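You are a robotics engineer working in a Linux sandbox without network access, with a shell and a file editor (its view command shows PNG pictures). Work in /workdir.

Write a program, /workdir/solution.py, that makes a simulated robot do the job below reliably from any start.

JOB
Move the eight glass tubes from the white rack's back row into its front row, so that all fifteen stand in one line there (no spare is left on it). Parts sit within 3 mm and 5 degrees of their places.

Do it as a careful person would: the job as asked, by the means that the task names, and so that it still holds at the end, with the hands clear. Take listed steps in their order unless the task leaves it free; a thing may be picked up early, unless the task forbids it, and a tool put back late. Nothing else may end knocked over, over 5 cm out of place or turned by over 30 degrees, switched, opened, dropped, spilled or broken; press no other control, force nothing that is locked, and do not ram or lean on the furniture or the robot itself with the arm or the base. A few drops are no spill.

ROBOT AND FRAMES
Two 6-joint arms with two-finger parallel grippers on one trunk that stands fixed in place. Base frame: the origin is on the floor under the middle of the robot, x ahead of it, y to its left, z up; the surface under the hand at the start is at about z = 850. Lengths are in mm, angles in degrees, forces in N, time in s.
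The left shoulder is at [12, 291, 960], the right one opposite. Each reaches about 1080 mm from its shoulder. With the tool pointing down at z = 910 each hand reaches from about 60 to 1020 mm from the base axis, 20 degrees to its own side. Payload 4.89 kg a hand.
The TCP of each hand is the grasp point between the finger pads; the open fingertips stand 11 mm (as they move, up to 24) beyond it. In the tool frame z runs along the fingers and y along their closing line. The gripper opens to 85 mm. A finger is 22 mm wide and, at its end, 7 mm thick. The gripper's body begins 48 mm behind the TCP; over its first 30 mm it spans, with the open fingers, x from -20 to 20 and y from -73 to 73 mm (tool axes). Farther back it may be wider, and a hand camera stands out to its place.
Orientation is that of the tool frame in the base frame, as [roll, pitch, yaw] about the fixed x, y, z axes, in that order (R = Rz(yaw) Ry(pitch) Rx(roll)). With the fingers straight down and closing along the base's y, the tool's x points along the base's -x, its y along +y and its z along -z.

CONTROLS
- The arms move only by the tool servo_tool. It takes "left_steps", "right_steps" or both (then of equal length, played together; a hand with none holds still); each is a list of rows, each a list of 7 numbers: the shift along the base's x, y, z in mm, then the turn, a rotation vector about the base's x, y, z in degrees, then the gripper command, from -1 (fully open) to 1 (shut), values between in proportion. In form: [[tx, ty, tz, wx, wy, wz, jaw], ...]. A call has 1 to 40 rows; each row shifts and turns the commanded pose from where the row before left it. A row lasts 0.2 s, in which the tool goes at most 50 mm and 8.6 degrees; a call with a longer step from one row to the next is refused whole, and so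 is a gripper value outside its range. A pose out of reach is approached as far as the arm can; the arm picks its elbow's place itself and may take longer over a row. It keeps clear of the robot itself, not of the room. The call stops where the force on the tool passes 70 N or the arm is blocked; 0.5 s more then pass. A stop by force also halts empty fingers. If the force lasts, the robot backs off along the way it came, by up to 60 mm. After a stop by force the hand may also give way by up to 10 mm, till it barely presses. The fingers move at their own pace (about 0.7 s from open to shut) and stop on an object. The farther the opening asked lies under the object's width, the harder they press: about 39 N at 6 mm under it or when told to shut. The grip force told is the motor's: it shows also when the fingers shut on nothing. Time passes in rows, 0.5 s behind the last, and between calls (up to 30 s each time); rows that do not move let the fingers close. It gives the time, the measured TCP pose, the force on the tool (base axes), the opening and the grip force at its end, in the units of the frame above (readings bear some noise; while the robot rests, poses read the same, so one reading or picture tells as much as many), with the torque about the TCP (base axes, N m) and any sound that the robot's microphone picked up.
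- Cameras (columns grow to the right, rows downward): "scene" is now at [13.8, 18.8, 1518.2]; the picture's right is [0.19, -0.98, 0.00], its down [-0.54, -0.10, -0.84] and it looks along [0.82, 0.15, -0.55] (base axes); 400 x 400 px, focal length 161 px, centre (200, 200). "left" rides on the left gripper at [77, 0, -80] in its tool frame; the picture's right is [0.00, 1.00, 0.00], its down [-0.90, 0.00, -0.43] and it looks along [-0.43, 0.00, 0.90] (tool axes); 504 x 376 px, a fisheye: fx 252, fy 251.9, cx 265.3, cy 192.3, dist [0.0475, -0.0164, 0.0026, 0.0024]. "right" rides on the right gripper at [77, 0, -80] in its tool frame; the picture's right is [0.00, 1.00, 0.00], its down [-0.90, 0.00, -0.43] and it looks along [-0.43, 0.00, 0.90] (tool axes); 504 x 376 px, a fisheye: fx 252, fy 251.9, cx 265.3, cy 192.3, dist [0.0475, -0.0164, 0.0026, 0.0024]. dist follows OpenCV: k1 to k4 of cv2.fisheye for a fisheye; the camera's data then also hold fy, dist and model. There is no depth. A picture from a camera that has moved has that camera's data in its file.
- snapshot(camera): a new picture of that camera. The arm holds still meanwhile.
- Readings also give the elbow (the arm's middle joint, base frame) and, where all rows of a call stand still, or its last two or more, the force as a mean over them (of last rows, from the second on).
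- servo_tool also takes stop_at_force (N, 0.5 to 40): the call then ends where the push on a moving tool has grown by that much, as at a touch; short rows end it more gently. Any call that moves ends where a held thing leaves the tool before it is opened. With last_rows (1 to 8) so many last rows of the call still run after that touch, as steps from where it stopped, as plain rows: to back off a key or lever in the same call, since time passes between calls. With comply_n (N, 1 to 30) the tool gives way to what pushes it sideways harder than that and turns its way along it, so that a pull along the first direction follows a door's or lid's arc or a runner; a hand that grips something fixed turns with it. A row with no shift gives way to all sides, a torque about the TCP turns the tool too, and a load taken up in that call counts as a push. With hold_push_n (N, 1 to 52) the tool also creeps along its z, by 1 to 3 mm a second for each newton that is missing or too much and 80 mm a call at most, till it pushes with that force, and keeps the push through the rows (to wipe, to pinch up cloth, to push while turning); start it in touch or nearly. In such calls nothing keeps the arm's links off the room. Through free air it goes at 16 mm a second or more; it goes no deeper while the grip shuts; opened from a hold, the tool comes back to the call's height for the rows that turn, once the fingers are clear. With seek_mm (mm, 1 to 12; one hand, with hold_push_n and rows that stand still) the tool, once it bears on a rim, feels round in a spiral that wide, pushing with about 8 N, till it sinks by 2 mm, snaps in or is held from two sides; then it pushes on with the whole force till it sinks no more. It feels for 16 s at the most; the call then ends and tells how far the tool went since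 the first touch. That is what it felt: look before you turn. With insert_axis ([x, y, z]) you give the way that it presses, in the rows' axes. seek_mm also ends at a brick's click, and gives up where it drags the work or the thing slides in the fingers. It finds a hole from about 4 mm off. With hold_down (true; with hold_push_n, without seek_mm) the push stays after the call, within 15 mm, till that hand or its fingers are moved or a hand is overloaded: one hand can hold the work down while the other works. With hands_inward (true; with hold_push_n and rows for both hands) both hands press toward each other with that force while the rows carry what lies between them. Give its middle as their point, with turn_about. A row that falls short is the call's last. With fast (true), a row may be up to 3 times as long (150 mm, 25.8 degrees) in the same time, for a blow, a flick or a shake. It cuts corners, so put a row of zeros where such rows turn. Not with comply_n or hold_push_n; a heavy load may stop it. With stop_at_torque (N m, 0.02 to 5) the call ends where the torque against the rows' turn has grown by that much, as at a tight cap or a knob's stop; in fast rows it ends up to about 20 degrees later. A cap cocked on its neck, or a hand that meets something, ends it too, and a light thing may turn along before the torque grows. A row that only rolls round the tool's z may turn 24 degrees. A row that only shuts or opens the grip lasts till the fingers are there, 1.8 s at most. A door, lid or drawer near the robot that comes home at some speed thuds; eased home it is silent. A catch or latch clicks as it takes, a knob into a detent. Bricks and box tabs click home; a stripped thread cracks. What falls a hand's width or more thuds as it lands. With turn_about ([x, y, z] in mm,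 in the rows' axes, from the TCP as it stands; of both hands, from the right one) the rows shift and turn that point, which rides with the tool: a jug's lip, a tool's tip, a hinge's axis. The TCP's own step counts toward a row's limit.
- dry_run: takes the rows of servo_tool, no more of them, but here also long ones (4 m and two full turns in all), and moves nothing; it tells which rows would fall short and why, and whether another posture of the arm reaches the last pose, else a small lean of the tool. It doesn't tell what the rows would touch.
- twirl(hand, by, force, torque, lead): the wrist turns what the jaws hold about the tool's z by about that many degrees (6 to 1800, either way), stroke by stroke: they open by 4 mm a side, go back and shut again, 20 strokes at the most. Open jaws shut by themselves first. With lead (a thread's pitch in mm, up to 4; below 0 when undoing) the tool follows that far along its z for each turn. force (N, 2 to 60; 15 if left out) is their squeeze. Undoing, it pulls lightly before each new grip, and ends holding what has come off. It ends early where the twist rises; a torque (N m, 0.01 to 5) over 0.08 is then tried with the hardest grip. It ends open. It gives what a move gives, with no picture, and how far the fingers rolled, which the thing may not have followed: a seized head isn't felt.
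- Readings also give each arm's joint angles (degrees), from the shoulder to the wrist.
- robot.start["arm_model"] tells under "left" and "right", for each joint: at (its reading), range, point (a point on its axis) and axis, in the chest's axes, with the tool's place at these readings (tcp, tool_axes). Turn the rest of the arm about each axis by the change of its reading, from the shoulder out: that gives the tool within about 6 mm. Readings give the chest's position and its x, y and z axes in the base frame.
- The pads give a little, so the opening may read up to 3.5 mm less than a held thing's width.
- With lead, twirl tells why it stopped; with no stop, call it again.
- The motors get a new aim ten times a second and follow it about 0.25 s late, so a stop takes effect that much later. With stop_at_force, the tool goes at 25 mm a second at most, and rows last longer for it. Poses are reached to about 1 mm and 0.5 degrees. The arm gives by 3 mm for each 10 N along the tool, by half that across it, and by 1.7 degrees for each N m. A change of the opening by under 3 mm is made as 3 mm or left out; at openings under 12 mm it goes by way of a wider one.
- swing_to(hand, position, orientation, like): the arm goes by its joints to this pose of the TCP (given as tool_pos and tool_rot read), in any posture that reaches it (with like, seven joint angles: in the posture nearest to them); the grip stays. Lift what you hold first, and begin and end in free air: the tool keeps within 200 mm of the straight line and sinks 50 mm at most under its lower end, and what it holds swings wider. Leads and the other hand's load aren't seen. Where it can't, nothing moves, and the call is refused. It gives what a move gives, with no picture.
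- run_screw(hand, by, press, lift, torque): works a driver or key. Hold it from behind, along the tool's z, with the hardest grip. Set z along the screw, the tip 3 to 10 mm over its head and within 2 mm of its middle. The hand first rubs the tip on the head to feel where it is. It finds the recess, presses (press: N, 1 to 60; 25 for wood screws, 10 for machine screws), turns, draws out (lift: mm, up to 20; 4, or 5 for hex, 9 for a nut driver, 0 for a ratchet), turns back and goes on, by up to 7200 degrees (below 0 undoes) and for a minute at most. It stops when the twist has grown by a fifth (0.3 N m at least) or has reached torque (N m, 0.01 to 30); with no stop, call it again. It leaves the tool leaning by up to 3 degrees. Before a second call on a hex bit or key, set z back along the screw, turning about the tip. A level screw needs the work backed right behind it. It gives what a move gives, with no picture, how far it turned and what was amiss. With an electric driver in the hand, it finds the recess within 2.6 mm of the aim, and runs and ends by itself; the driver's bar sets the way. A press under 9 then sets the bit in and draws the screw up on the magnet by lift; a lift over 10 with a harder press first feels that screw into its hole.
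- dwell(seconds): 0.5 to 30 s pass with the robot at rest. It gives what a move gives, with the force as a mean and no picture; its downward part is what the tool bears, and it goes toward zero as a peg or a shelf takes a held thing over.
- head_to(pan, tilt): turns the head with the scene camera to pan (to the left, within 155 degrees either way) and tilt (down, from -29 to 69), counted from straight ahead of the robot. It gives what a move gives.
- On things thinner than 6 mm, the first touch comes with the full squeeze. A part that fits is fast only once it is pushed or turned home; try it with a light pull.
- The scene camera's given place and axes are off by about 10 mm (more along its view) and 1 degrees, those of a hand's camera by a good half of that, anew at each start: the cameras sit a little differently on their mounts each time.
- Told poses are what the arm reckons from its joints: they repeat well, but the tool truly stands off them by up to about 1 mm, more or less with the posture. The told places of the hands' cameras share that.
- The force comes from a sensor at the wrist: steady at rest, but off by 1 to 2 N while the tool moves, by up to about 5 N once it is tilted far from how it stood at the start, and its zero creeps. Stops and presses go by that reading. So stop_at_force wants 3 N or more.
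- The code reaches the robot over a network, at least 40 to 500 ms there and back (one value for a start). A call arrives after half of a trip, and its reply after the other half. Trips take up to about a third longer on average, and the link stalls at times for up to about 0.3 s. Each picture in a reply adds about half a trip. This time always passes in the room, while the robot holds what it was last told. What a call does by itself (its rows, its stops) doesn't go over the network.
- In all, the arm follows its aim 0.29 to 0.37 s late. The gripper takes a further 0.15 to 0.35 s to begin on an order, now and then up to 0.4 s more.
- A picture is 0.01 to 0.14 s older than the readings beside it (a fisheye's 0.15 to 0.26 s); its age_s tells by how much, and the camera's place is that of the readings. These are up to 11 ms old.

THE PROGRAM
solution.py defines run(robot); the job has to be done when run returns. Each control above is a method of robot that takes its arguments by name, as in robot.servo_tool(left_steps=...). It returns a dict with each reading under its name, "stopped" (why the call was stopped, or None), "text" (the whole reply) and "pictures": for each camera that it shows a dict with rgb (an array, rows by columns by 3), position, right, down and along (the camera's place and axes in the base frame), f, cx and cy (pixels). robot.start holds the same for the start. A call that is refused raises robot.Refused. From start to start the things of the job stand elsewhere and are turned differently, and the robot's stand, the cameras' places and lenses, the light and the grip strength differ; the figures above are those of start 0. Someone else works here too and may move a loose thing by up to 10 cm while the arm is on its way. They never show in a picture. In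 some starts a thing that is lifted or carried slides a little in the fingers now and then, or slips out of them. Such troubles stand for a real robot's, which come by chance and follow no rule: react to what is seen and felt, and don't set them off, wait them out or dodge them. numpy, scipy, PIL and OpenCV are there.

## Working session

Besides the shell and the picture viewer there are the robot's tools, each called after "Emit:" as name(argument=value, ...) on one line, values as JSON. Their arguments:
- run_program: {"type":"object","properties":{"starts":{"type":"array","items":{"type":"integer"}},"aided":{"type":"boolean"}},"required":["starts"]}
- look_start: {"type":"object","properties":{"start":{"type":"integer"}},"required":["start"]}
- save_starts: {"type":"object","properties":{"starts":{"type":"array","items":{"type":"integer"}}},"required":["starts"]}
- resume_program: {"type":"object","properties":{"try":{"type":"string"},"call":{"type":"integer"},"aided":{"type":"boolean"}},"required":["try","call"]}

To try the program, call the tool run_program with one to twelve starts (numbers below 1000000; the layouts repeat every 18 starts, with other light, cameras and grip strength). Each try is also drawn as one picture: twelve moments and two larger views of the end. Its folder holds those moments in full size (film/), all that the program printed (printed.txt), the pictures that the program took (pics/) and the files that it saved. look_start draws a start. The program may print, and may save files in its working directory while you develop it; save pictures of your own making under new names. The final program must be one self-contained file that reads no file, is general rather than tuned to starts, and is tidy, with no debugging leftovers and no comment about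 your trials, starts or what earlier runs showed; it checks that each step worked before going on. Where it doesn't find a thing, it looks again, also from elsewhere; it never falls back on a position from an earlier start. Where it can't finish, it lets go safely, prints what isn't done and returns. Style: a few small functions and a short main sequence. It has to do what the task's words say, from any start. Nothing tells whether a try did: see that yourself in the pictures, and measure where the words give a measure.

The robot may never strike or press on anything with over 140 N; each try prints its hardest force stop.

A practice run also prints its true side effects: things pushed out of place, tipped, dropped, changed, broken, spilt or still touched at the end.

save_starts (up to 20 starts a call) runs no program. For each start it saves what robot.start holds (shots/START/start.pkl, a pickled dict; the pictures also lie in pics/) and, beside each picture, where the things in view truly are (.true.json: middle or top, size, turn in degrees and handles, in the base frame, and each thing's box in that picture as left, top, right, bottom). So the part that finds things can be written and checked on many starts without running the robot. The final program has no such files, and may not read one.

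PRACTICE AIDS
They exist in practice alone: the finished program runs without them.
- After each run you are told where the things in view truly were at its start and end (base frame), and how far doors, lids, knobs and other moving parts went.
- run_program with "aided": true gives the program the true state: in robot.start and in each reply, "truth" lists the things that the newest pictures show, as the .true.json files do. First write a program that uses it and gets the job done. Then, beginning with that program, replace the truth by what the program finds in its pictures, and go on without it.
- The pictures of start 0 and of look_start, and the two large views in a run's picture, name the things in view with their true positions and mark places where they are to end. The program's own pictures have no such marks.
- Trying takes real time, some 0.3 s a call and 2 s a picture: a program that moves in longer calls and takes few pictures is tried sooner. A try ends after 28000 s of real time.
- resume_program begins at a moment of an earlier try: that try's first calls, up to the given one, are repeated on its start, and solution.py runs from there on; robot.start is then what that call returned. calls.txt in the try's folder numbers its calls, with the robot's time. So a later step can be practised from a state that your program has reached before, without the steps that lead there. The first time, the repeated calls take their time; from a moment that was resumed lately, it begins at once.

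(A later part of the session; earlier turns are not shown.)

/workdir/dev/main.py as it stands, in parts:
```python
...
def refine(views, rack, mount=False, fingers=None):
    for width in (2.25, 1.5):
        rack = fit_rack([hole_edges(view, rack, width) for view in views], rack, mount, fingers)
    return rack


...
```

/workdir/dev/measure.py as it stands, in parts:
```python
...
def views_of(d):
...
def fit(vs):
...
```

Emit:
run_program(starts=[31014,31015,31016,31017,31018,31019,31020,31021,31022,31023,31024,31025])

```text
start 31014: the program ran to its end; ended at 347 s after 182 calls; force stops 0; side effects: none; picture: runs/032_start31014/film.png
truly, at the start (base frame, mm): glass test tube middle [797.0, 6.0, 937.0], turned -90.0 degrees; glass test tube middle [797.0, -9.0, 937.0], turned -90.0 degrees; glass test tube middle [797.0, -24.0, 937.0], turned -90.0 degrees; glass test tube middle [797.0, -39.0, 937.0], turned -90.0 degrees; glass test tube middle [797.0, -54.0, 937.0], turned -90.0 degrees; glass test tube middle [797.0, -70.0, 937.0], turned -90.0 degrees; glass test tube middle [797.0, -85.0, 937.0], turned -90.0 degrees; glass test tube middle [797.0, -100.0, 937.0], turned -90.0 degrees; glass test tube middle [732.0, -115.0, 937.0], turned -90.0 degrees; glass test tube middle [732.0, -131.0, 937.0], turned -90.0 degrees; glass test tube middle [732.0, -146.0, 937.0], turned -90.0 degrees; glass test tube middle [732.0, -161.0, 937.0], turned -90.0 degrees; glass test tube middle [732.0, -176.0, 937.0], turned -90.0 degrees; glass test tube middle [732.0, -192.0, 937.0], turned -90.0 degrees; glass test tube middle [732.0, -206.0, 937.0], turned -90.0 degrees; glass test tube middle [762.0, 385.0, 905.0], turned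 -113.0 degrees
truly, at the end (base frame, mm): glass test tube middle [731.0, -100.0, 937.0], turned -90.0 degrees; glass test tube middle [732.0, -85.0, 937.0], turned -90.0 degrees; glass test tube middle [731.0, -70.0, 937.0], turned -89.0 degrees; glass test tube middle [731.0, -54.0, 937.0], turned -90.0 degrees; glass test tube middle [731.0, -39.0, 937.0], turned -90.0 degrees; glass test tube middle [731.0, -24.0, 937.0], turned -90.0 degrees; glass test tube middle [731.0, -9.0, 937.0], turned -90.0 degrees; glass test tube middle [731.0, 6.0, 937.0], turned -90.0 degrees; glass test tube middle [732.0, -115.0, 937.0], turned -90.0 degrees; glass test tube middle [732.0, -130.0, 937.0], turned -90.0 degrees; glass test tube middle [732.0, -145.0, 937.0], turned -90.0 degrees; glass test tube middle [732.0, -161.0, 937.0], turned -90.0 degrees; glass test tube middle [732.0, -176.0, 937.0], turned -90.0 degrees; glass test tube middle [732.0, -191.0, 937.0], turned -90.0 degrees; glass test tube middle [732.0, -206.0, 937.0], turned -90.0 degrees; glass test tube middle [783.0, 432.0, 905.0], turned -113.0 degrees
Done: all fifteen tubes stand in the front row.

start 31015: the program ran to its end; ended at 301 s after 188 calls; force stops 0; side effects: none; picture: runs/032_start31015/film.png
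truly, at the start (base frame, mm): glass test tube middle [697.0, 56.0, 937.0], turned -90.0 degrees; glass test tube middle [697.0, 41.0, 937.0], turned -90.0 degrees; glass test tube middle [697.0, 26.0, 937.0], turned -90.0 degrees; glass test tube middle [697.0, 11.0, 937.0], turned -90.0 degrees; glass test tube middle [697.0, -4.0, 937.0], turned -90.0 degrees; glass test tube middle [697.0, -20.0, 937.0], turned -90.0 degrees; glass test tube middle [697.0, -35.0, 937.0], turned -90.0 degrees; glass test tube middle [697.0, -50.0, 937.0], turned -90.0 degrees; glass test tube middle [632.0, -65.0, 937.0], turned -90.0 degrees; glass test tube middle [632.0, -81.0, 937.0], turned -90.0 degrees; glass test tube middle [632.0, -96.0, 937.0], turned -90.0 degrees; glass test tube middle [632.0, -111.0, 937.0], turned -90.0 degrees; glass test tube middle [632.0, -126.0, 937.0], turned -90.0 degrees; glass test tube middle [632.0, -141.0, 937.0], turned -90.0 degrees; glass test tube middle [632.0, -156.0, 937.0], turned -90.0 degrees; glass test tube middle [685.0, 497.0, 905.0], turned -85.0 degrees
truly, at the end (base frame, mm): glass test tube middle [632.0, -49.0, 937.0], turned -90.0 degrees; glass test tube middle [631.0, -34.0, 937.0], turned -89.0 degrees; glass test tube middle [631.0, -19.0, 937.0], turned -90.0 degrees; glass test tube middle [631.0, -4.0, 937.0], turned -89.0 degrees; glass test tube middle [631.0, 12.0, 937.0], turned -89.0 degrees; glass test tube middle [630.0, 27.0, 937.0], turned -90.0 degrees; glass test tube middle [631.0, 42.0, 937.0], turned -90.0 degrees; glass test tube middle [632.0, 57.0, 937.0], turned -90.0 degrees; glass test tube middle [632.0, -65.0, 937.0], turned -90.0 degrees; glass test tube middle [632.0, -80.0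, 937.0], turned -90.0 degrees; glass test tube middle [632.0, -95.0, 937.0], turned -90.0 degrees; glass test tube middle [632.0, -110.0, 937.0], turned -90.0 degrees; glass test tube middle [632.0, -125.0, 937.0], turned -90.0 degrees; glass test tube middle [632.0, -141.0, 937.0], turned -90.0 degrees; glass test tube middle [632.0, -156.0, 937.0], turned -90.0 degrees; glass test tube middle [685.0, 497.0, 905.0], turned -85.0 degrees
Done: all fifteen tubes stand in the front row.

start 31016: the program ran to its end; ended at 292 s after 180 calls; force stops 0; side effects: none; picture: runs/032_start31016/film.png
truly, at the start (base frame, mm): glass test tube middle [847.0, 7.0, 937.0], turned -90.0 degrees; glass test tube middle [847.0, -100.0, 937.0], turned -90.0 degrees; glass test tube middle [782.0, -115.0, 937.0], turned -90.0 degrees; glass test tube middle [782.0, -130.0, 937.0], turned -90.0 degrees; glass test tube middle [782.0, -145.0, 937.0], turned -90.0 degrees; glass test tube middle [782.0, -161.0, 937.0], turned -90.0 degrees; glass test tube middle [782.0, -176.0, 937.0], turned -90.0 degrees; glass test tube middle [782.0, -191.0, 937.0], turned -90.0 degrees; glass test tube middle [783.0, -206.0, 937.0], turned -90.0 degrees; glass test tube middle [846.0, 368.0, 905.0], turned -64.0 degrees; tube stopper middle [812.0, 382.0, 957.0], turned -64.0 degrees; tube stopper middle [800.0, 405.0, 957.0], turned -64.0 degrees; tube stopper middle [789.0, 428.0, 957.0], turned -64.0 degrees; blank tube middle [846.0, 311.0, 905.0], turned -64.0 degrees; sample tube middle [823.0, 358.0, 905.0], turned -64.0 degrees; sample tube middle [812.0, 381.0, 905.0], turned -64.0 degrees
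truly, at the end (base frame, mm): glass test tube middle [782.0, -99.0, 937.0], turned -90.0 degrees; glass test tube middle [781.0, -84.0, 937.0], turned -90.0 degrees; glass test tube middle [781.0, -69.0, 937.0], turned -90.0 degrees; glass test tube middle [782.0, -54.0, 937.0], turned -90.0 degrees; glass test tube middle [781.0, -39.0, 937.0], turned -90.0 degrees; glass test tube middle [781.0, -23.0, 937.0], turned -89.0 degrees; glass test tube middle [782.0, -8.0, 937.0], turned -90.0 degrees; glass test tube middle [781.0, 7.0, 937.0], turned -90.0 degrees; glass test tube middle [782.0, -115.0, 937.0], turned -90.0 degrees; glass test tube middle [782.0, -130.0, 937.0], turned -90.0 degrees; glass test tube middle [782.0, -145.0, 937.0], turned -90.0 degrees; glass test tube middle [782.0, -160.0, 937.0], turned -90.0 degrees; glass test tube middle [782.0, -175.0, 937.0], turned -90.0 degrees; glass test tube middle [782.0, -191.0, 937.0], turned -90.0 degrees; glass test tube middle [782.0, -206.0, 937.0], turned -90.0 degrees; glass test tube middle [823.0, 415.0, 905.0], turned -64.0 degrees
Done: all fifteen tubes stand in the front row.

start 31017: the program ran to its end; ended at 307 s after 180 calls; force stops 0; side effects: none; picture: runs/032_start31017/film.png
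truly, at the start (base frame, mm): glass test tube middle [747.0, 106.0, 937.0], turned -90.0 degrees; glass test tube middle [747.0, 91.0, 937.0], turned -90.0 degrees; glass test tube middle [747.0, 76.0, 937.0], turned -90.0 degrees; glass test tube middle [747.0, 61.0, 937.0], turned -90.0 degrees; glass test tube middle [747.0, 46.0, 937.0], turned -90.0 degrees; glass test tube middle [747.0, 30.0, 937.0], turned -90.0 degrees; glass test tube middle [682.0, -15.0, 937.0], turned -90.0 degrees; glass test tube middle [682.0, -31.0, 937.0], turned -90.0 degrees; glass test tube middle [682.0, -46.0, 937.0], turned -90.0 degrees; glass test tube middle [682.0, -61.0, 937.0], turned -90.0 degrees; glass test tube middle [682.0, -76.0, 937.0], turned -90.0 degrees; glass test tube middle [682.0, -92.0, 937.0], turned -90.0 degrees; glass test tube middle [682.0, -106.0, 937.0], turned -90.0 degrees; glass test tube middle [783.0, 528.0, 905.0], turned -92.0 degrees; glass test tube middle [781.0, 476.0, 905.0], turned -92.0 degrees; white test tube rack middle [714.0, 9.0, 908.0], turned -90.0 degrees
truly, at the end (base frame, mm): glass test tube middle [681.0, 0.0, 937.0], turned -90.0 degrees; glass test tube middle [682.0, 15.0, 937.0], turned -90.0 degrees; glass test tube middle [682.0, 30.0, 937.0], turned -90.0 degrees; glass test tube middle [680.0, 46.0, 937.0], turned -89.0 degrees; glass test tube middle [681.0, 61.0, 937.0], turned -90.0 degrees; glass test tube middle [682.0, 76.0, 937.0], turned -90.0 degrees; glass test tube middle [682.0, 91.0, 937.0], turned -90.0 degrees; glass test tube middle [681.0, 106.0, 937.0], turned -90.0 degrees; glass test tube middle [682.0, -15.0, 937.0], turned -90.0 degrees; glass test tube middle [682.0, -30.0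, 937.0], turned -90.0 degrees; glass test tube middle [682.0, -46.0, 937.0], turned -90.0 degrees; glass test tube middle [682.0, -61.0, 937.0], turned -90.0 degrees; glass test tube middle [682.0, -76.0, 937.0], turned -90.0 degrees; glass test tube middle [682.0, -91.0, 937.0], turned -90.0 degrees; glass test tube middle [682.0, -106.0, 937.0], turned -90.0 degrees; glass test tube middle [783.0, 528.0, 905.0], turned -92.0 degrees
Done: all fifteen tubes stand in the front row.

start 31018: the program ran to its end; ended at 317 s after 182 calls; force stops 0; side effects: none; picture: runs/032_start31018/film.png
truly, at the start (base frame, mm): glass test tube middle [797.0, 107.0, 937.0], turned -90.0 degrees; glass test tube middle [797.0, 91.0, 937.0], turned -90.0 degrees; glass test tube middle [797.0, 76.0, 937.0], turned -90.0 degrees; glass test tube middle [797.0, 61.0, 937.0], turned -90.0 degrees; glass test tube middle [797.0, 46.0, 937.0], turned -90.0 degrees; glass test tube middle [797.0, 30.0, 937.0], turned -90.0 degrees; glass test tube middle [797.0, 15.0, 937.0], turned -90.0 degrees; glass test tube middle [797.0, 0.0, 937.0], turned -90.0 degrees; glass test tube middle [732.0, -15.0, 937.0], turned -90.0 degrees; glass test tube middle [732.0, -30.0, 937.0], turned -90.0 degrees; glass test tube middle [732.0, -45.0, 937.0], turned -90.0 degrees; glass test tube middle [732.0, -61.0, 937.0], turned -90.0 degrees; glass test tube middle [732.0, -76.0, 937.0], turned -90.0 degrees; glass test tube middle [732.0, -91.0, 937.0], turned -90.0 degrees; glass test tube middle [733.0, -106.0, 937.0], turned -90.0 degrees; glass test tube middle [785.0, 395.0, 905.0], turned -117.0 degrees
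truly, at the end (base frame, mm): glass test tube middle [731.0, 0.0, 937.0], turned -90.0 degrees; glass test tube middle [731.0, 16.0, 937.0], turned -90.0 degrees; glass test tube middle [730.0, 30.0, 937.0], turned -90.0 degrees; glass test tube middle [731.0, 46.0, 937.0], turned -90.0 degrees; glass test tube middle [730.0, 61.0, 937.0], turned -90.0 degrees; glass test tube middle [730.0, 77.0, 937.0], turned -89.0 degrees; glass test tube middle [731.0, 92.0, 937.0], turned -90.0 degrees; glass test tube middle [731.0, 107.0, 937.0], turned -90.0 degrees; glass test tube middle [732.0, -15.0, 937.0], turned -90.0 degrees; glass test tube middle [732.0, -30.0, 937.0], turned -90.0 degrees; glass test tube middle [732.0, -45.0, 937.0], turned -90.0 degrees; glass test tube middle [732.0, -60.0, 937.0], turned -90.0 degrees; glass test tube middle [732.0, -75.0, 937.0], turned -90.0 degrees; glass test tube middle [732.0, -91.0, 937.0], turned -90.0 degrees; glass test tube middle [733.0, -106.0, 937.0], turned -90.0 degrees; glass test tube middle [785.0, 395.0, 905.0], turned -117.0 degrees
Done: all fifteen tubes stand in the front row.

start 31019: the program ran to its end; ended at 303 s after 184 calls; force stops 0; side effects: none; picture: runs/032_start31019/film.png
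truly, at the start (base frame, mm): glass test tube middle [847.0, 106.0, 937.0], turned -90.0 degrees; glass test tube middle [847.0, 91.0, 937.0], turned -90.0 degrees; glass test tube middle [847.0, 76.0, 937.0], turned -90.0 degrees; glass test tube middle [847.0, 61.0, 937.0], turned -90.0 degrees; glass test tube middle [847.0, 46.0, 937.0], turned -90.0 degrees; glass test tube middle [847.0, 30.0, 937.0], turned -90.0 degrees; glass test tube middle [847.0, 0.0, 937.0], turned -90.0 degrees; glass test tube middle [782.0, -31.0, 937.0], turned -90.0 degrees; glass test tube middle [782.0, -46.0, 937.0], turned -90.0 degrees; glass test tube middle [782.0, -61.0, 937.0], turned -90.0 degrees; glass test tube middle [782.0, -76.0, 937.0], turned -90.0 degrees; glass test tube middle [782.0, -92.0, 937.0], turned -90.0 degrees; glass test tube middle [782.0, -106.0, 937.0], turned -90.0 degrees; glass test tube middle [885.0, 418.0, 905.0], turned -99.0 degrees; glass test tube middle [877.0, 366.0, 905.0], turned -99.0 degrees; white test tube rack middle [814.0, 9.0, 908.0], turned -90.0 degrees
truly, at the end (base frame, mm): glass test tube middle [782.0, 0.0, 937.0], turned -90.0 degrees; glass test tube middle [781.0, 16.0, 937.0], turned -90.0 degrees; glass test tube middle [782.0, 31.0, 937.0], turned -90.0 degrees; glass test tube middle [781.0, 46.0, 937.0], turned -90.0 degrees; glass test tube middle [781.0, 61.0, 937.0], turned -90.0 degrees; glass test tube middle [782.0, 76.0, 937.0], turned -90.0 degrees; glass test tube middle [782.0, 92.0, 937.0], turned -90.0 degrees; glass test tube middle [782.0, 106.0, 937.0], turned -90.0 degrees; glass test tube middle [782.0, -15.0, 937.0], turned -90.0 degrees; glass test tube middle [782.0, -30.0, 937.0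], turned -90.0 degrees; glass test tube middle [782.0, -45.0, 937.0], turned -90.0 degrees; glass test tube middle [782.0, -60.0, 937.0], turned -90.0 degrees; glass test tube middle [782.0, -76.0, 937.0], turned -90.0 degrees; glass test tube middle [783.0, -91.0, 937.0], turned -90.0 degrees; glass test tube middle [783.0, -106.0, 937.0], turned -90.0 degrees; glass test tube middle [885.0, 418.0, 905.0], turned -99.0 degrees
Done: all fifteen tubes stand in the front row.

start 31020: the program ran to its end; ended at 314 s after 182 calls; force stops 0; side effects: none; picture: runs/032_start31020/film.png
truly, at the start (base frame, mm): glass test tube middle [747.0, 106.0, 937.0], turned -90.0 degrees; glass test tube middle [747.0, 91.0, 937.0], turned -90.0 degrees; glass test tube middle [747.0, 76.0, 937.0], turned -90.0 degrees; glass test tube middle [747.0, 61.0, 937.0], turned -90.0 degrees; glass test tube middle [747.0, 46.0, 937.0], turned -90.0 degrees; glass test tube middle [682.0, -15.0, 937.0], turned -90.0 degrees; glass test tube middle [682.0, -31.0, 937.0], turned -90.0 degrees; glass test tube middle [682.0, -46.0, 937.0], turned -90.0 degrees; glass test tube middle [682.0, -61.0, 937.0], turned -90.0 degrees; glass test tube middle [682.0, -76.0, 937.0], turned -90.0 degrees; glass test tube middle [682.0, -92.0, 937.0], turned -90.0 degrees; glass test tube middle [682.0, -106.0, 937.0], turned -90.0 degrees; glass test tube middle [765.0, 498.0, 905.0], turned -114.0 degrees; glass test tube middle [743.0, 451.0, 905.0], turned -114.0 degrees; blank tube middle [699.0, 414.0, 905.0], turned -114.0 degrees; white test tube rack middle [714.0, 9.0, 908.0], turned -90.0 degrees
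truly, at the end (base frame, mm): glass test tube middle [680.0, 0.0, 937.0], turned -89.0 degrees; glass test tube middle [680.0, 14.0, 937.0], turned -89.0 degrees; glass test tube middle [681.0, 30.0, 937.0], turned -89.0 degrees; glass test tube middle [680.0, 46.0, 937.0], turned -89.0 degrees; glass test tube middle [681.0, 61.0, 937.0], turned -89.0 degrees; glass test tube middle [680.0, 75.0, 937.0], turned -89.0 degrees; glass test tube middle [680.0, 91.0, 937.0], turned -89.0 degrees; glass test tube middle [681.0, 106.0, 937.0], turned -90.0 degrees; glass test tube middle [682.0, -15.0, 937.0], turned -90.0 degrees; glass test tube middle [682.0, -30.0, 937.0], turned -90.0 degrees; glass test tube middle [682.0, -45.0, 937.0], turned -90.0 degrees; glass test tube middle [682.0, -61.0, 937.0], turned -90.0 degrees; glass test tube middle [682.0, -76.0, 937.0], turned -90.0 degrees; glass test tube middle [682.0, -91.0, 937.0], turned -90.0 degrees; glass test tube middle [682.0, -107.0, 937.0], turned -90.0 degrees; glass test tube middle [765.0, 498.0, 905.0], turned -114.0 degrees
Done: all fifteen tubes stand in the front row.

start 31021: the program ran to its end; ended at 350 s after 182 calls; force stops 0; side effects: none; picture: runs/032_start31021/film.png
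truly, at the start (base frame, mm): glass test tube middle [797.0, 7.0, 937.0], turned -90.0 degrees; glass test tube middle [797.0, -9.0, 937.0], turned -90.0 degrees; glass test tube middle [797.0, -24.0, 937.0], turned -90.0 degrees; glass test tube middle [797.0, -39.0, 937.0], turned -90.0 degrees; glass test tube middle [797.0, -54.0, 937.0], turned -90.0 degrees; glass test tube middle [797.0, -70.0, 937.0], turned -90.0 degrees; glass test tube middle [797.0, -85.0, 937.0], turned -90.0 degrees; glass test tube middle [797.0, -100.0, 937.0], turned -90.0 degrees; glass test tube middle [732.0, -130.0, 937.0], turned -90.0 degrees; glass test tube middle [732.0, -145.0, 937.0], turned -90.0 degrees; glass test tube middle [732.0, -161.0, 937.0], turned -90.0 degrees; glass test tube middle [732.0, -176.0, 937.0], turned -90.0 degrees; glass test tube middle [732.0, -191.0, 937.0], turned -90.0 degrees; glass test tube middle [733.0, -206.0, 937.0], turned -90.0 degrees; glass test tube middle [811.0, 311.0, 905.0], turned -82.0 degrees; white test tube rack middle [764.0, -91.0, 908.0], turned -90.0 degrees
truly, at the end (base frame, mm): glass test tube middle [730.0, -100.0, 937.0], turned -90.0 degrees; glass test tube middle [732.0, -85.0, 937.0], turned -90.0 degrees; glass test tube middle [730.0, -70.0, 937.0], turned -90.0 degrees; glass test tube middle [730.0, -54.0, 937.0], turned -90.0 degrees; glass test tube middle [731.0, -39.0, 937.0], turned -89.0 degrees; glass test tube middle [731.0, -24.0, 937.0], turned -90.0 degrees; glass test tube middle [730.0, -9.0, 937.0], turned -89.0 degrees; glass test tube middle [730.0, 7.0, 937.0], turned -90.0 degrees; glass test tube middle [732.0, -115.0, 937.0], turned -90.0 degrees; glass test tube middle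 [732.0, -130.0, 937.0], turned -90.0 degrees; glass test tube middle [732.0, -145.0, 937.0], turned -90.0 degrees; glass test tube middle [732.0, -161.0, 937.0], turned -90.0 degrees; glass test tube middle [732.0, -176.0, 937.0], turned -90.0 degrees; glass test tube middle [732.0, -191.0, 937.0], turned -90.0 degrees; glass test tube middle [732.0, -206.0, 937.0], turned -90.0 degrees; glass test tube middle [811.0, 311.0, 905.0], turned -82.0 degrees
Done: all fifteen tubes stand in the front row.

start 31022: the program ran to its end; ended at 340 s after 182 calls; force stops 0; side effects: none; picture: runs/032_start31022/film.png
truly, at the start (base frame, mm): glass test tube middle [797.0, 106.0, 937.0], turned -90.0 degrees; glass test tube middle [797.0, 91.0, 937.0], turned -90.0 degrees; glass test tube middle [797.0, 76.0, 937.0], turned -90.0 degrees; glass test tube middle [797.0, 61.0, 937.0], turned -90.0 degrees; glass test tube middle [797.0, 46.0, 937.0], turned -90.0 degrees; glass test tube middle [797.0, 30.0, 937.0], turned -90.0 degrees; glass test tube middle [797.0, 15.0, 937.0], turned -90.0 degrees; glass test tube middle [797.0, 0.0, 937.0], turned -90.0 degrees; glass test tube middle [732.0, -15.0, 937.0], turned -90.0 degrees; glass test tube middle [732.0, -31.0, 937.0], turned -90.0 degrees; glass test tube middle [732.0, -46.0, 937.0], turned -90.0 degrees; glass test tube middle [732.0, -61.0, 937.0], turned -90.0 degrees; glass test tube middle [732.0, -76.0, 937.0], turned -90.0 degrees; glass test tube middle [732.0, -92.0, 937.0], turned -90.0 degrees; glass test tube middle [732.0, -106.0, 937.0], turned -90.0 degrees; glass test tube middle [766.0, 363.0, 905.0], turned -73.0 degrees
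truly, at the end (base frame, mm): glass test tube middle [732.0, 1.0, 937.0], turned -90.0 degrees; glass test tube middle [731.0, 16.0, 937.0], turned -90.0 degrees; glass test tube middle [730.0, 31.0, 937.0], turned -90.0 degrees; glass test tube middle [732.0, 46.0, 937.0], turned -88.0 degrees; glass test tube middle [731.0, 61.0, 937.0], turned -90.0 degrees; glass test tube middle [731.0, 77.0, 937.0], turned -89.0 degrees; glass test tube middle [732.0, 92.0, 937.0], turned -90.0 degrees; glass test tube middle [731.0, 107.0, 937.0], turned -90.0 degrees; glass test tube middle [732.0, -15.0, 937.0], turned -90.0 degrees; glass test tube middle [732.0, -30.0, 937.0], turned -90.0 degrees; glass test tube middle [732.0, -45.0, 937.0], turned -90.0 degrees; glass test tube middle [732.0, -60.0, 937.0], turned -90.0 degrees; glass test tube middle [732.0, -75.0, 937.0], turned -90.0 degrees; glass test tube middle [733.0, -91.0, 937.0], turned -90.0 degrees; glass test tube middle [733.0, -106.0, 937.0], turned -90.0 degrees; glass test tube middle [766.0, 363.0, 905.0], turned -73.0 degrees
Done: all fifteen tubes stand in the front row.

start 31023: the program ran to its end; ended at 313 s after 180 calls; force stops 0; side effects: none; picture: runs/032_start31023/film.png
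truly, at the start (base frame, mm): glass test tube middle [847.0, 207.0, 937.0], turned -90.0 degrees; glass test tube middle [847.0, 191.0, 937.0], turned -90.0 degrees; glass test tube middle [847.0, 176.0, 937.0], turned -90.0 degrees; glass test tube middle [847.0, 161.0, 937.0], turned -90.0 degrees; glass test tube middle [847.0, 146.0, 937.0], turned -90.0 degrees; glass test tube middle [847.0, 130.0, 937.0], turned -90.0 degrees; glass test tube middle [847.0, 115.0, 937.0], turned -90.0 degrees; glass test tube middle [847.0, 100.0, 937.0], turned -90.0 degrees; glass test tube middle [782.0, 24.0, 937.0], turned -90.0 degrees; glass test tube middle [782.0, 9.0, 937.0], turned -90.0 degrees; glass test tube middle [783.0, -6.0, 937.0], turned -90.0 degrees; glass test tube middle [877.0, 578.0, 905.0], turned -88.0 degrees
truly, at the end (base frame, mm): glass test tube middle [781.0, 100.0, 937.0], turned -90.0 degrees; glass test tube middle [781.0, 115.0, 937.0], turned -90.0 degrees; glass test tube middle [781.0, 130.0, 937.0], turned -88.0 degrees; glass test tube middle [780.0, 146.0, 937.0], turned -89.0 degrees; glass test tube middle [780.0, 161.0, 937.0], turned -89.0 degrees; glass test tube middle [781.0, 176.0, 937.0], turned -89.0 degrees; glass test tube middle [780.0, 191.0, 937.0], turned -89.0 degrees; glass test tube middle [780.0, 206.0, 937.0], turned -90.0 degrees; glass test tube middle [782.0, 85.0, 937.0], turned -90.0 degrees; glass test tube middle [782.0, 70.0, 937.0], turned -90.0 degrees; glass test tube middle [782.0, 55.0, 937.0], turned -90.0 degrees; glass test tube middle [782.0, 39.0, 937.0], turned -90.0 degrees; glass test tube middle [782.0, 24.0, 937.0], turned -90.0 degrees; glass test tube middle [782.0, 9.0, 937.0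], turned -90.0 degrees; glass test tube middle [782.0, -6.0, 937.0], turned -90.0 degrees; glass test tube middle [875.0, 630.0, 905.0], turned -88.0 degrees
Done: all fifteen tubes stand in the front row.

start 31024: the program ran to its end; ended at 316 s after 196 calls; force stops 0; side effects: none; picture: runs/032_start31024/film.png
truly, at the start (base frame, mm): glass test tube middle [847.0, 156.0, 937.0], turned -90.0 degrees; glass test tube middle [847.0, 141.0, 937.0], turned -90.0 degrees; glass test tube middle [847.0, 126.0, 937.0], turned -90.0 degrees; glass test tube middle [847.0, 111.0, 937.0], turned -90.0 degrees; glass test tube middle [847.0, 96.0, 937.0], turned -90.0 degrees; glass test tube middle [847.0, 80.0, 937.0], turned -90.0 degrees; glass test tube middle [847.0, 65.0, 937.0], turned -90.0 degrees; glass test tube middle [847.0, 50.0, 937.0], turned -90.0 degrees; glass test tube middle [782.0, 35.0, 937.0], turned -90.0 degrees; glass test tube middle [782.0, 19.0, 937.0], turned -90.0 degrees; glass test tube middle [782.0, 4.0, 937.0], turned -90.0 degrees; glass test tube middle [782.0, -11.0, 937.0], turned -90.0 degrees; glass test tube middle [782.0, -26.0, 937.0], turned -90.0 degrees; glass test tube middle [782.0, -42.0, 937.0], turned -90.0 degrees; glass test tube middle [783.0, -56.0, 937.0], turned -90.0 degrees; glass test tube middle [875.0, 523.0, 905.0], turned -106.0 degrees
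truly, at the end (base frame, mm): glass test tube middle [780.0, 52.0, 937.0], turned -90.0 degrees; glass test tube middle [782.0, 67.0, 937.0], turned -91.0 degrees; glass test tube middle [780.0, 83.0, 937.0], turned -90.0 degrees; glass test tube middle [780.0, 98.0, 937.0], turned -90.0 degrees; glass test tube middle [782.0, 112.0, 937.0], turned -88.0 degrees; glass test tube middle [781.0, 128.0, 937.0], turned -90.0 degrees; glass test tube middle [782.0, 142.0, 937.0], turned -90.0 degrees; glass test tube middle [780.0, 158.0, 937.0], turned -90.0 degrees; glass test tube middle [782.0, 37.0, 937.0], turned -90.0 degrees; glass test tube middle [782.0, 22.0, 937.0], turned -90.0 degrees; glass test tube middle [782.0, 6.0, 937.0], turned -90.0 degrees; glass test tube middle [782.0, -9.0, 937.0], turned -90.0 degrees; glass test tube middle [782.0, -24.0, 937.0], turned -90.0 degrees; glass test tube middle [782.0, -39.0, 937.0], turned -90.0 degrees; glass test tube middle [782.0, -54.0, 937.0], turned -90.0 degrees; glass test tube middle [875.0, 523.0, 905.0], turned -106.0 degrees
Done: all fifteen tubes stand in the front row.

start 31025: the program ran to its end; ended at 335 s after 190 calls; force stops 0; side effects: none; picture: runs/032_start31025/film.png
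truly, at the start (base frame, mm): glass test tube middle [847.0, 57.0, 937.0], turned -90.0 degrees; glass test tube middle [847.0, 41.0, 937.0], turned -90.0 degrees; glass test tube middle [782.0, -65.0, 937.0], turned -90.0 degrees; glass test tube middle [782.0, -80.0, 937.0], turned -90.0 degrees; glass test tube middle [782.0, -95.0, 937.0], turned -90.0 degrees; glass test tube middle [782.0, -111.0, 937.0], turned -90.0 degrees; glass test tube middle [782.0, -126.0, 937.0], turned -90.0 degrees; glass test tube middle [782.0, -141.0, 937.0], turned -90.0 degrees; glass test tube middle [783.0, -156.0, 937.0], turned -90.0 degrees; glass test tube middle [870.0, 431.0, 905.0], turned -95.0 degrees
truly, at the end (base frame, mm): glass test tube middle [782.0, -49.0, 937.0], turned -89.0 degrees; glass test tube middle [781.0, -34.0, 937.0], turned -90.0 degrees; glass test tube middle [782.0, -19.0, 937.0], turned -90.0 degrees; glass test tube middle [782.0, -3.0, 937.0], turned -89.0 degrees; glass test tube middle [782.0, 12.0, 937.0], turned -90.0 degrees; glass test tube middle [782.0, 27.0, 937.0], turned -90.0 degrees; glass test tube middle [782.0, 42.0, 937.0], turned -90.0 degrees; glass test tube middle [781.0, 57.0, 937.0], turned -90.0 degrees; glass test tube middle [782.0, -64.0, 937.0], turned -90.0 degrees; glass test tube middle [782.0, -79.0, 937.0], turned -90.0 degrees; glass test tube middle [782.0, -95.0, 937.0], turned -90.0 degrees; glass test tube middle [782.0, -110.0, 937.0], turned -90.0 degrees; glass test tube middle [782.0, -125.0, 937.0], turned -90.0 degrees; glass test tube middle [783.0, -140.0, 937.0], turned -90.0 degrees; glass test tube middle [783.0, -155.0, 937.0], turned -90.0 degrees; white test tube rack middle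 [814.0, -40.0, 908.0], turned -90.0 degrees
Done: all fifteen tubes stand in the front row.
```

View /workdir/runs/032_start31024/film.png

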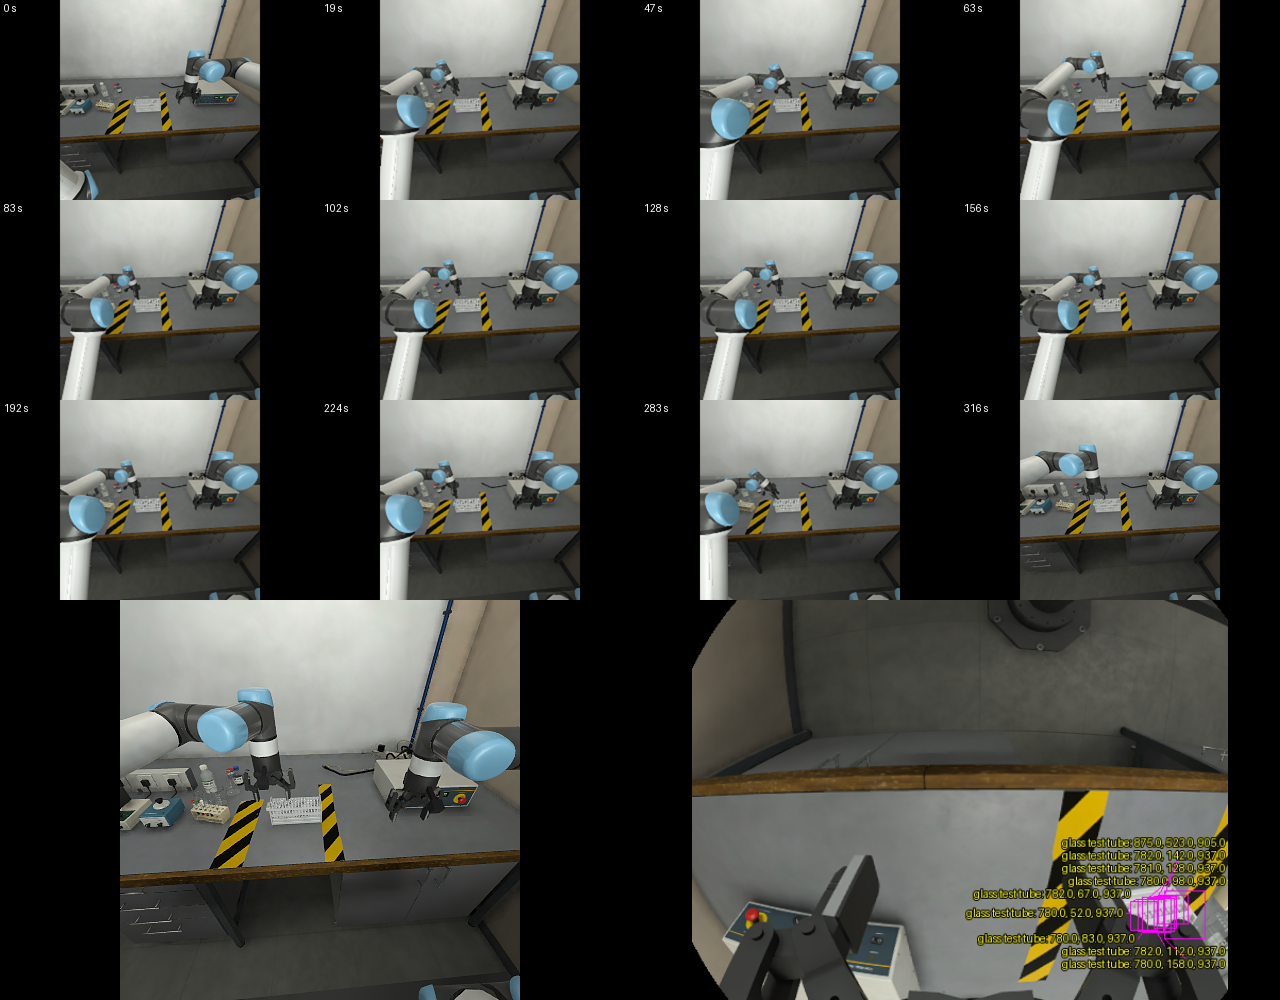

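```bash
cd /workdir && cat > dev/t35.py <<'E'
import sys,glob,json; sys.path.insert(0,'dev')
ds=sys.argv[1:]; sys.argv=sys.argv[:1]
from measure import *
np.set_printoptions(precision=1,suppress=True,linewidth=200,floatmode='fixed')
for d in ds:
    V=views_of(d); p0=V[0].position
    idx=[i for i,v in enumerate(V) if np.linalg.norm(v.position-p0)<5]
    r0=r=fit(V[:8]); c=[]
    F=[int(f[-12:-9]) for f in sorted(glob.glob(d+'/pics/*_left.png'))[1:]]
    for i in range(11,idx[1]):
        r=refine([V[i]],r); c.append(np.r_[(r-r0)[[0,1,3]]])
    c=np.array(c); print(d[-10:],'err',V[0].camera.error)
    for k in range(0,len(c)-2,3): print('  pick',c[k],'aim',c[k+1],'after',c[k+2],'calls',F[11+k+2]-F[11+k+1])
E
python3 dev/t35.py runs/032_start31024 runs/032_start31025; sed -n 30,75p runs/032_start31024/calls.txt | cut -c1-160
```

```text
start31024 err [-4.3  1.6  8.1  0.1 -0.3 -0.4]
  pick [-0.1 -0.0 -0.1] aim [-0.2 -0.1  0.1] after [0.1 0.0 0.0] calls 7
  pick [-0.6  0.1 -0.1] aim [-0.2 -0.1  0.1] after [0.1 0.0 0.0] calls 7
  pick [-0.5  0.1 -0.1] aim [-0.0 -0.2  0.0] after [0.1 0.0 0.0] calls 8
  pick [-0.3 -0.0  0.0] aim [-0.1 -0.0  0.0] after [-0.4 -0.1 -0.1] calls 7
  pick [-0.5 -0.1 -0.0] aim [-0.5 -0.0  0.1] after [-0.4  0.1 -0.1] calls 7
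  pick [-0.2  0.1 -0.0] aim [-0.2  0.2  0.1] after [-0.3  0.7  0.1] calls 14
  pick [-0.5  0.7  0.0] aim [-0.3  0.6  0.1] after [-0.4  1.3 -0.0] calls 18
  pick [-0.1  1.6 -0.0] aim [-0.6  1.9 -0.0] after [-0.3  2.6 -0.1] calls 7
start31025 err [-3.5 -2.2  6.6 -0.2 -0.3 -0.5]
  pick [-0.4 -0.2 -0.1] aim [-0.2 -0.2 -0.1] after [-0.0 -0.0 -0.1] calls 12
  pick [-0.2  0.2 -0.0] aim [ 0.0 -0.1 -0.0] after [-0.0 -0.1 -0.0] calls 7
  pick [-0.3  0.0 -0.1] aim [ 0.1 -0.3 -0.1] after [-0.2 -0.1 -0.0] calls 8
  pick [-0.1 -0.1 -0.1] aim [-0.2  0.2  0.0] after [0.1 0.6 0.0] calls 14
  pick [0.1 0.3 0.0] aim [0.1 0.6 0.0] after [-0.1  0.6  0.1] calls 7
  pick [-0.1  0.6  0.0] aim [0.0 0.5 0.0] after [-0.2  0.7  0.0] calls 7
  pick [-0.1  0.5  0.0] aim [-0.1  0.7  0.0] after [0.0 0.7 0.0] calls 7
  pick [0.2 0.8 0.0] aim [-0.6  0.8 -0.1] after [-0.3  1.0 -0.0] calls 7
30 49.7 s servo_tool
31 49.8 s snapshot
32 52.0 s servo_tool
33 52.0 s snapshot
34 53.0 s servo_tool
35 55.9 s servo_tool
36 57.4 s servo_tool
37 59.3 s servo_tool
38 60.6 s servo_tool
39 62.7 s servo_tool
40 62.7 s snapshot
41 63.9 s servo_tool
42 70.6 s servo_tool
43 72.1 s servo_tool
44 73.4 s servo_tool
45 74.9 s servo_tool
46 74.9 s snapshot
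47 76.7 s servo_tool
48 76.8 s snapshot
49 77.7 s servo_tool
50 81.2 s servo_tool
51 82.5 s servo_tool
52 84.4 s servo_tool
53 85.7 s servo_tool
54 87.6 s servo_tool
55 87.7 s snapshot
56 88.9 s servo_tool
57 95.6 s servo_tool
58 97.1 s servo_tool
59 98.6 s servo_tool
60 100.1 s servo_tool
61 100.1 s snapshot
62 101.7 s servo_tool
63 101.8 s snapshot
64 102.7 s servo_tool
65 106.2 s servo_tool
66 107.8 s servo_tool
67 109.7 s servo_tool
68 111.0 s servo_tool
69 112.7 s servo_tool
70 112.8 s snapshot
71 113.9 s servo_tool
72 120.6 s servo_tool
73 122.1 s servo_tool
74 123.6 s servo_tool
75 125.1 s servo_tool
```

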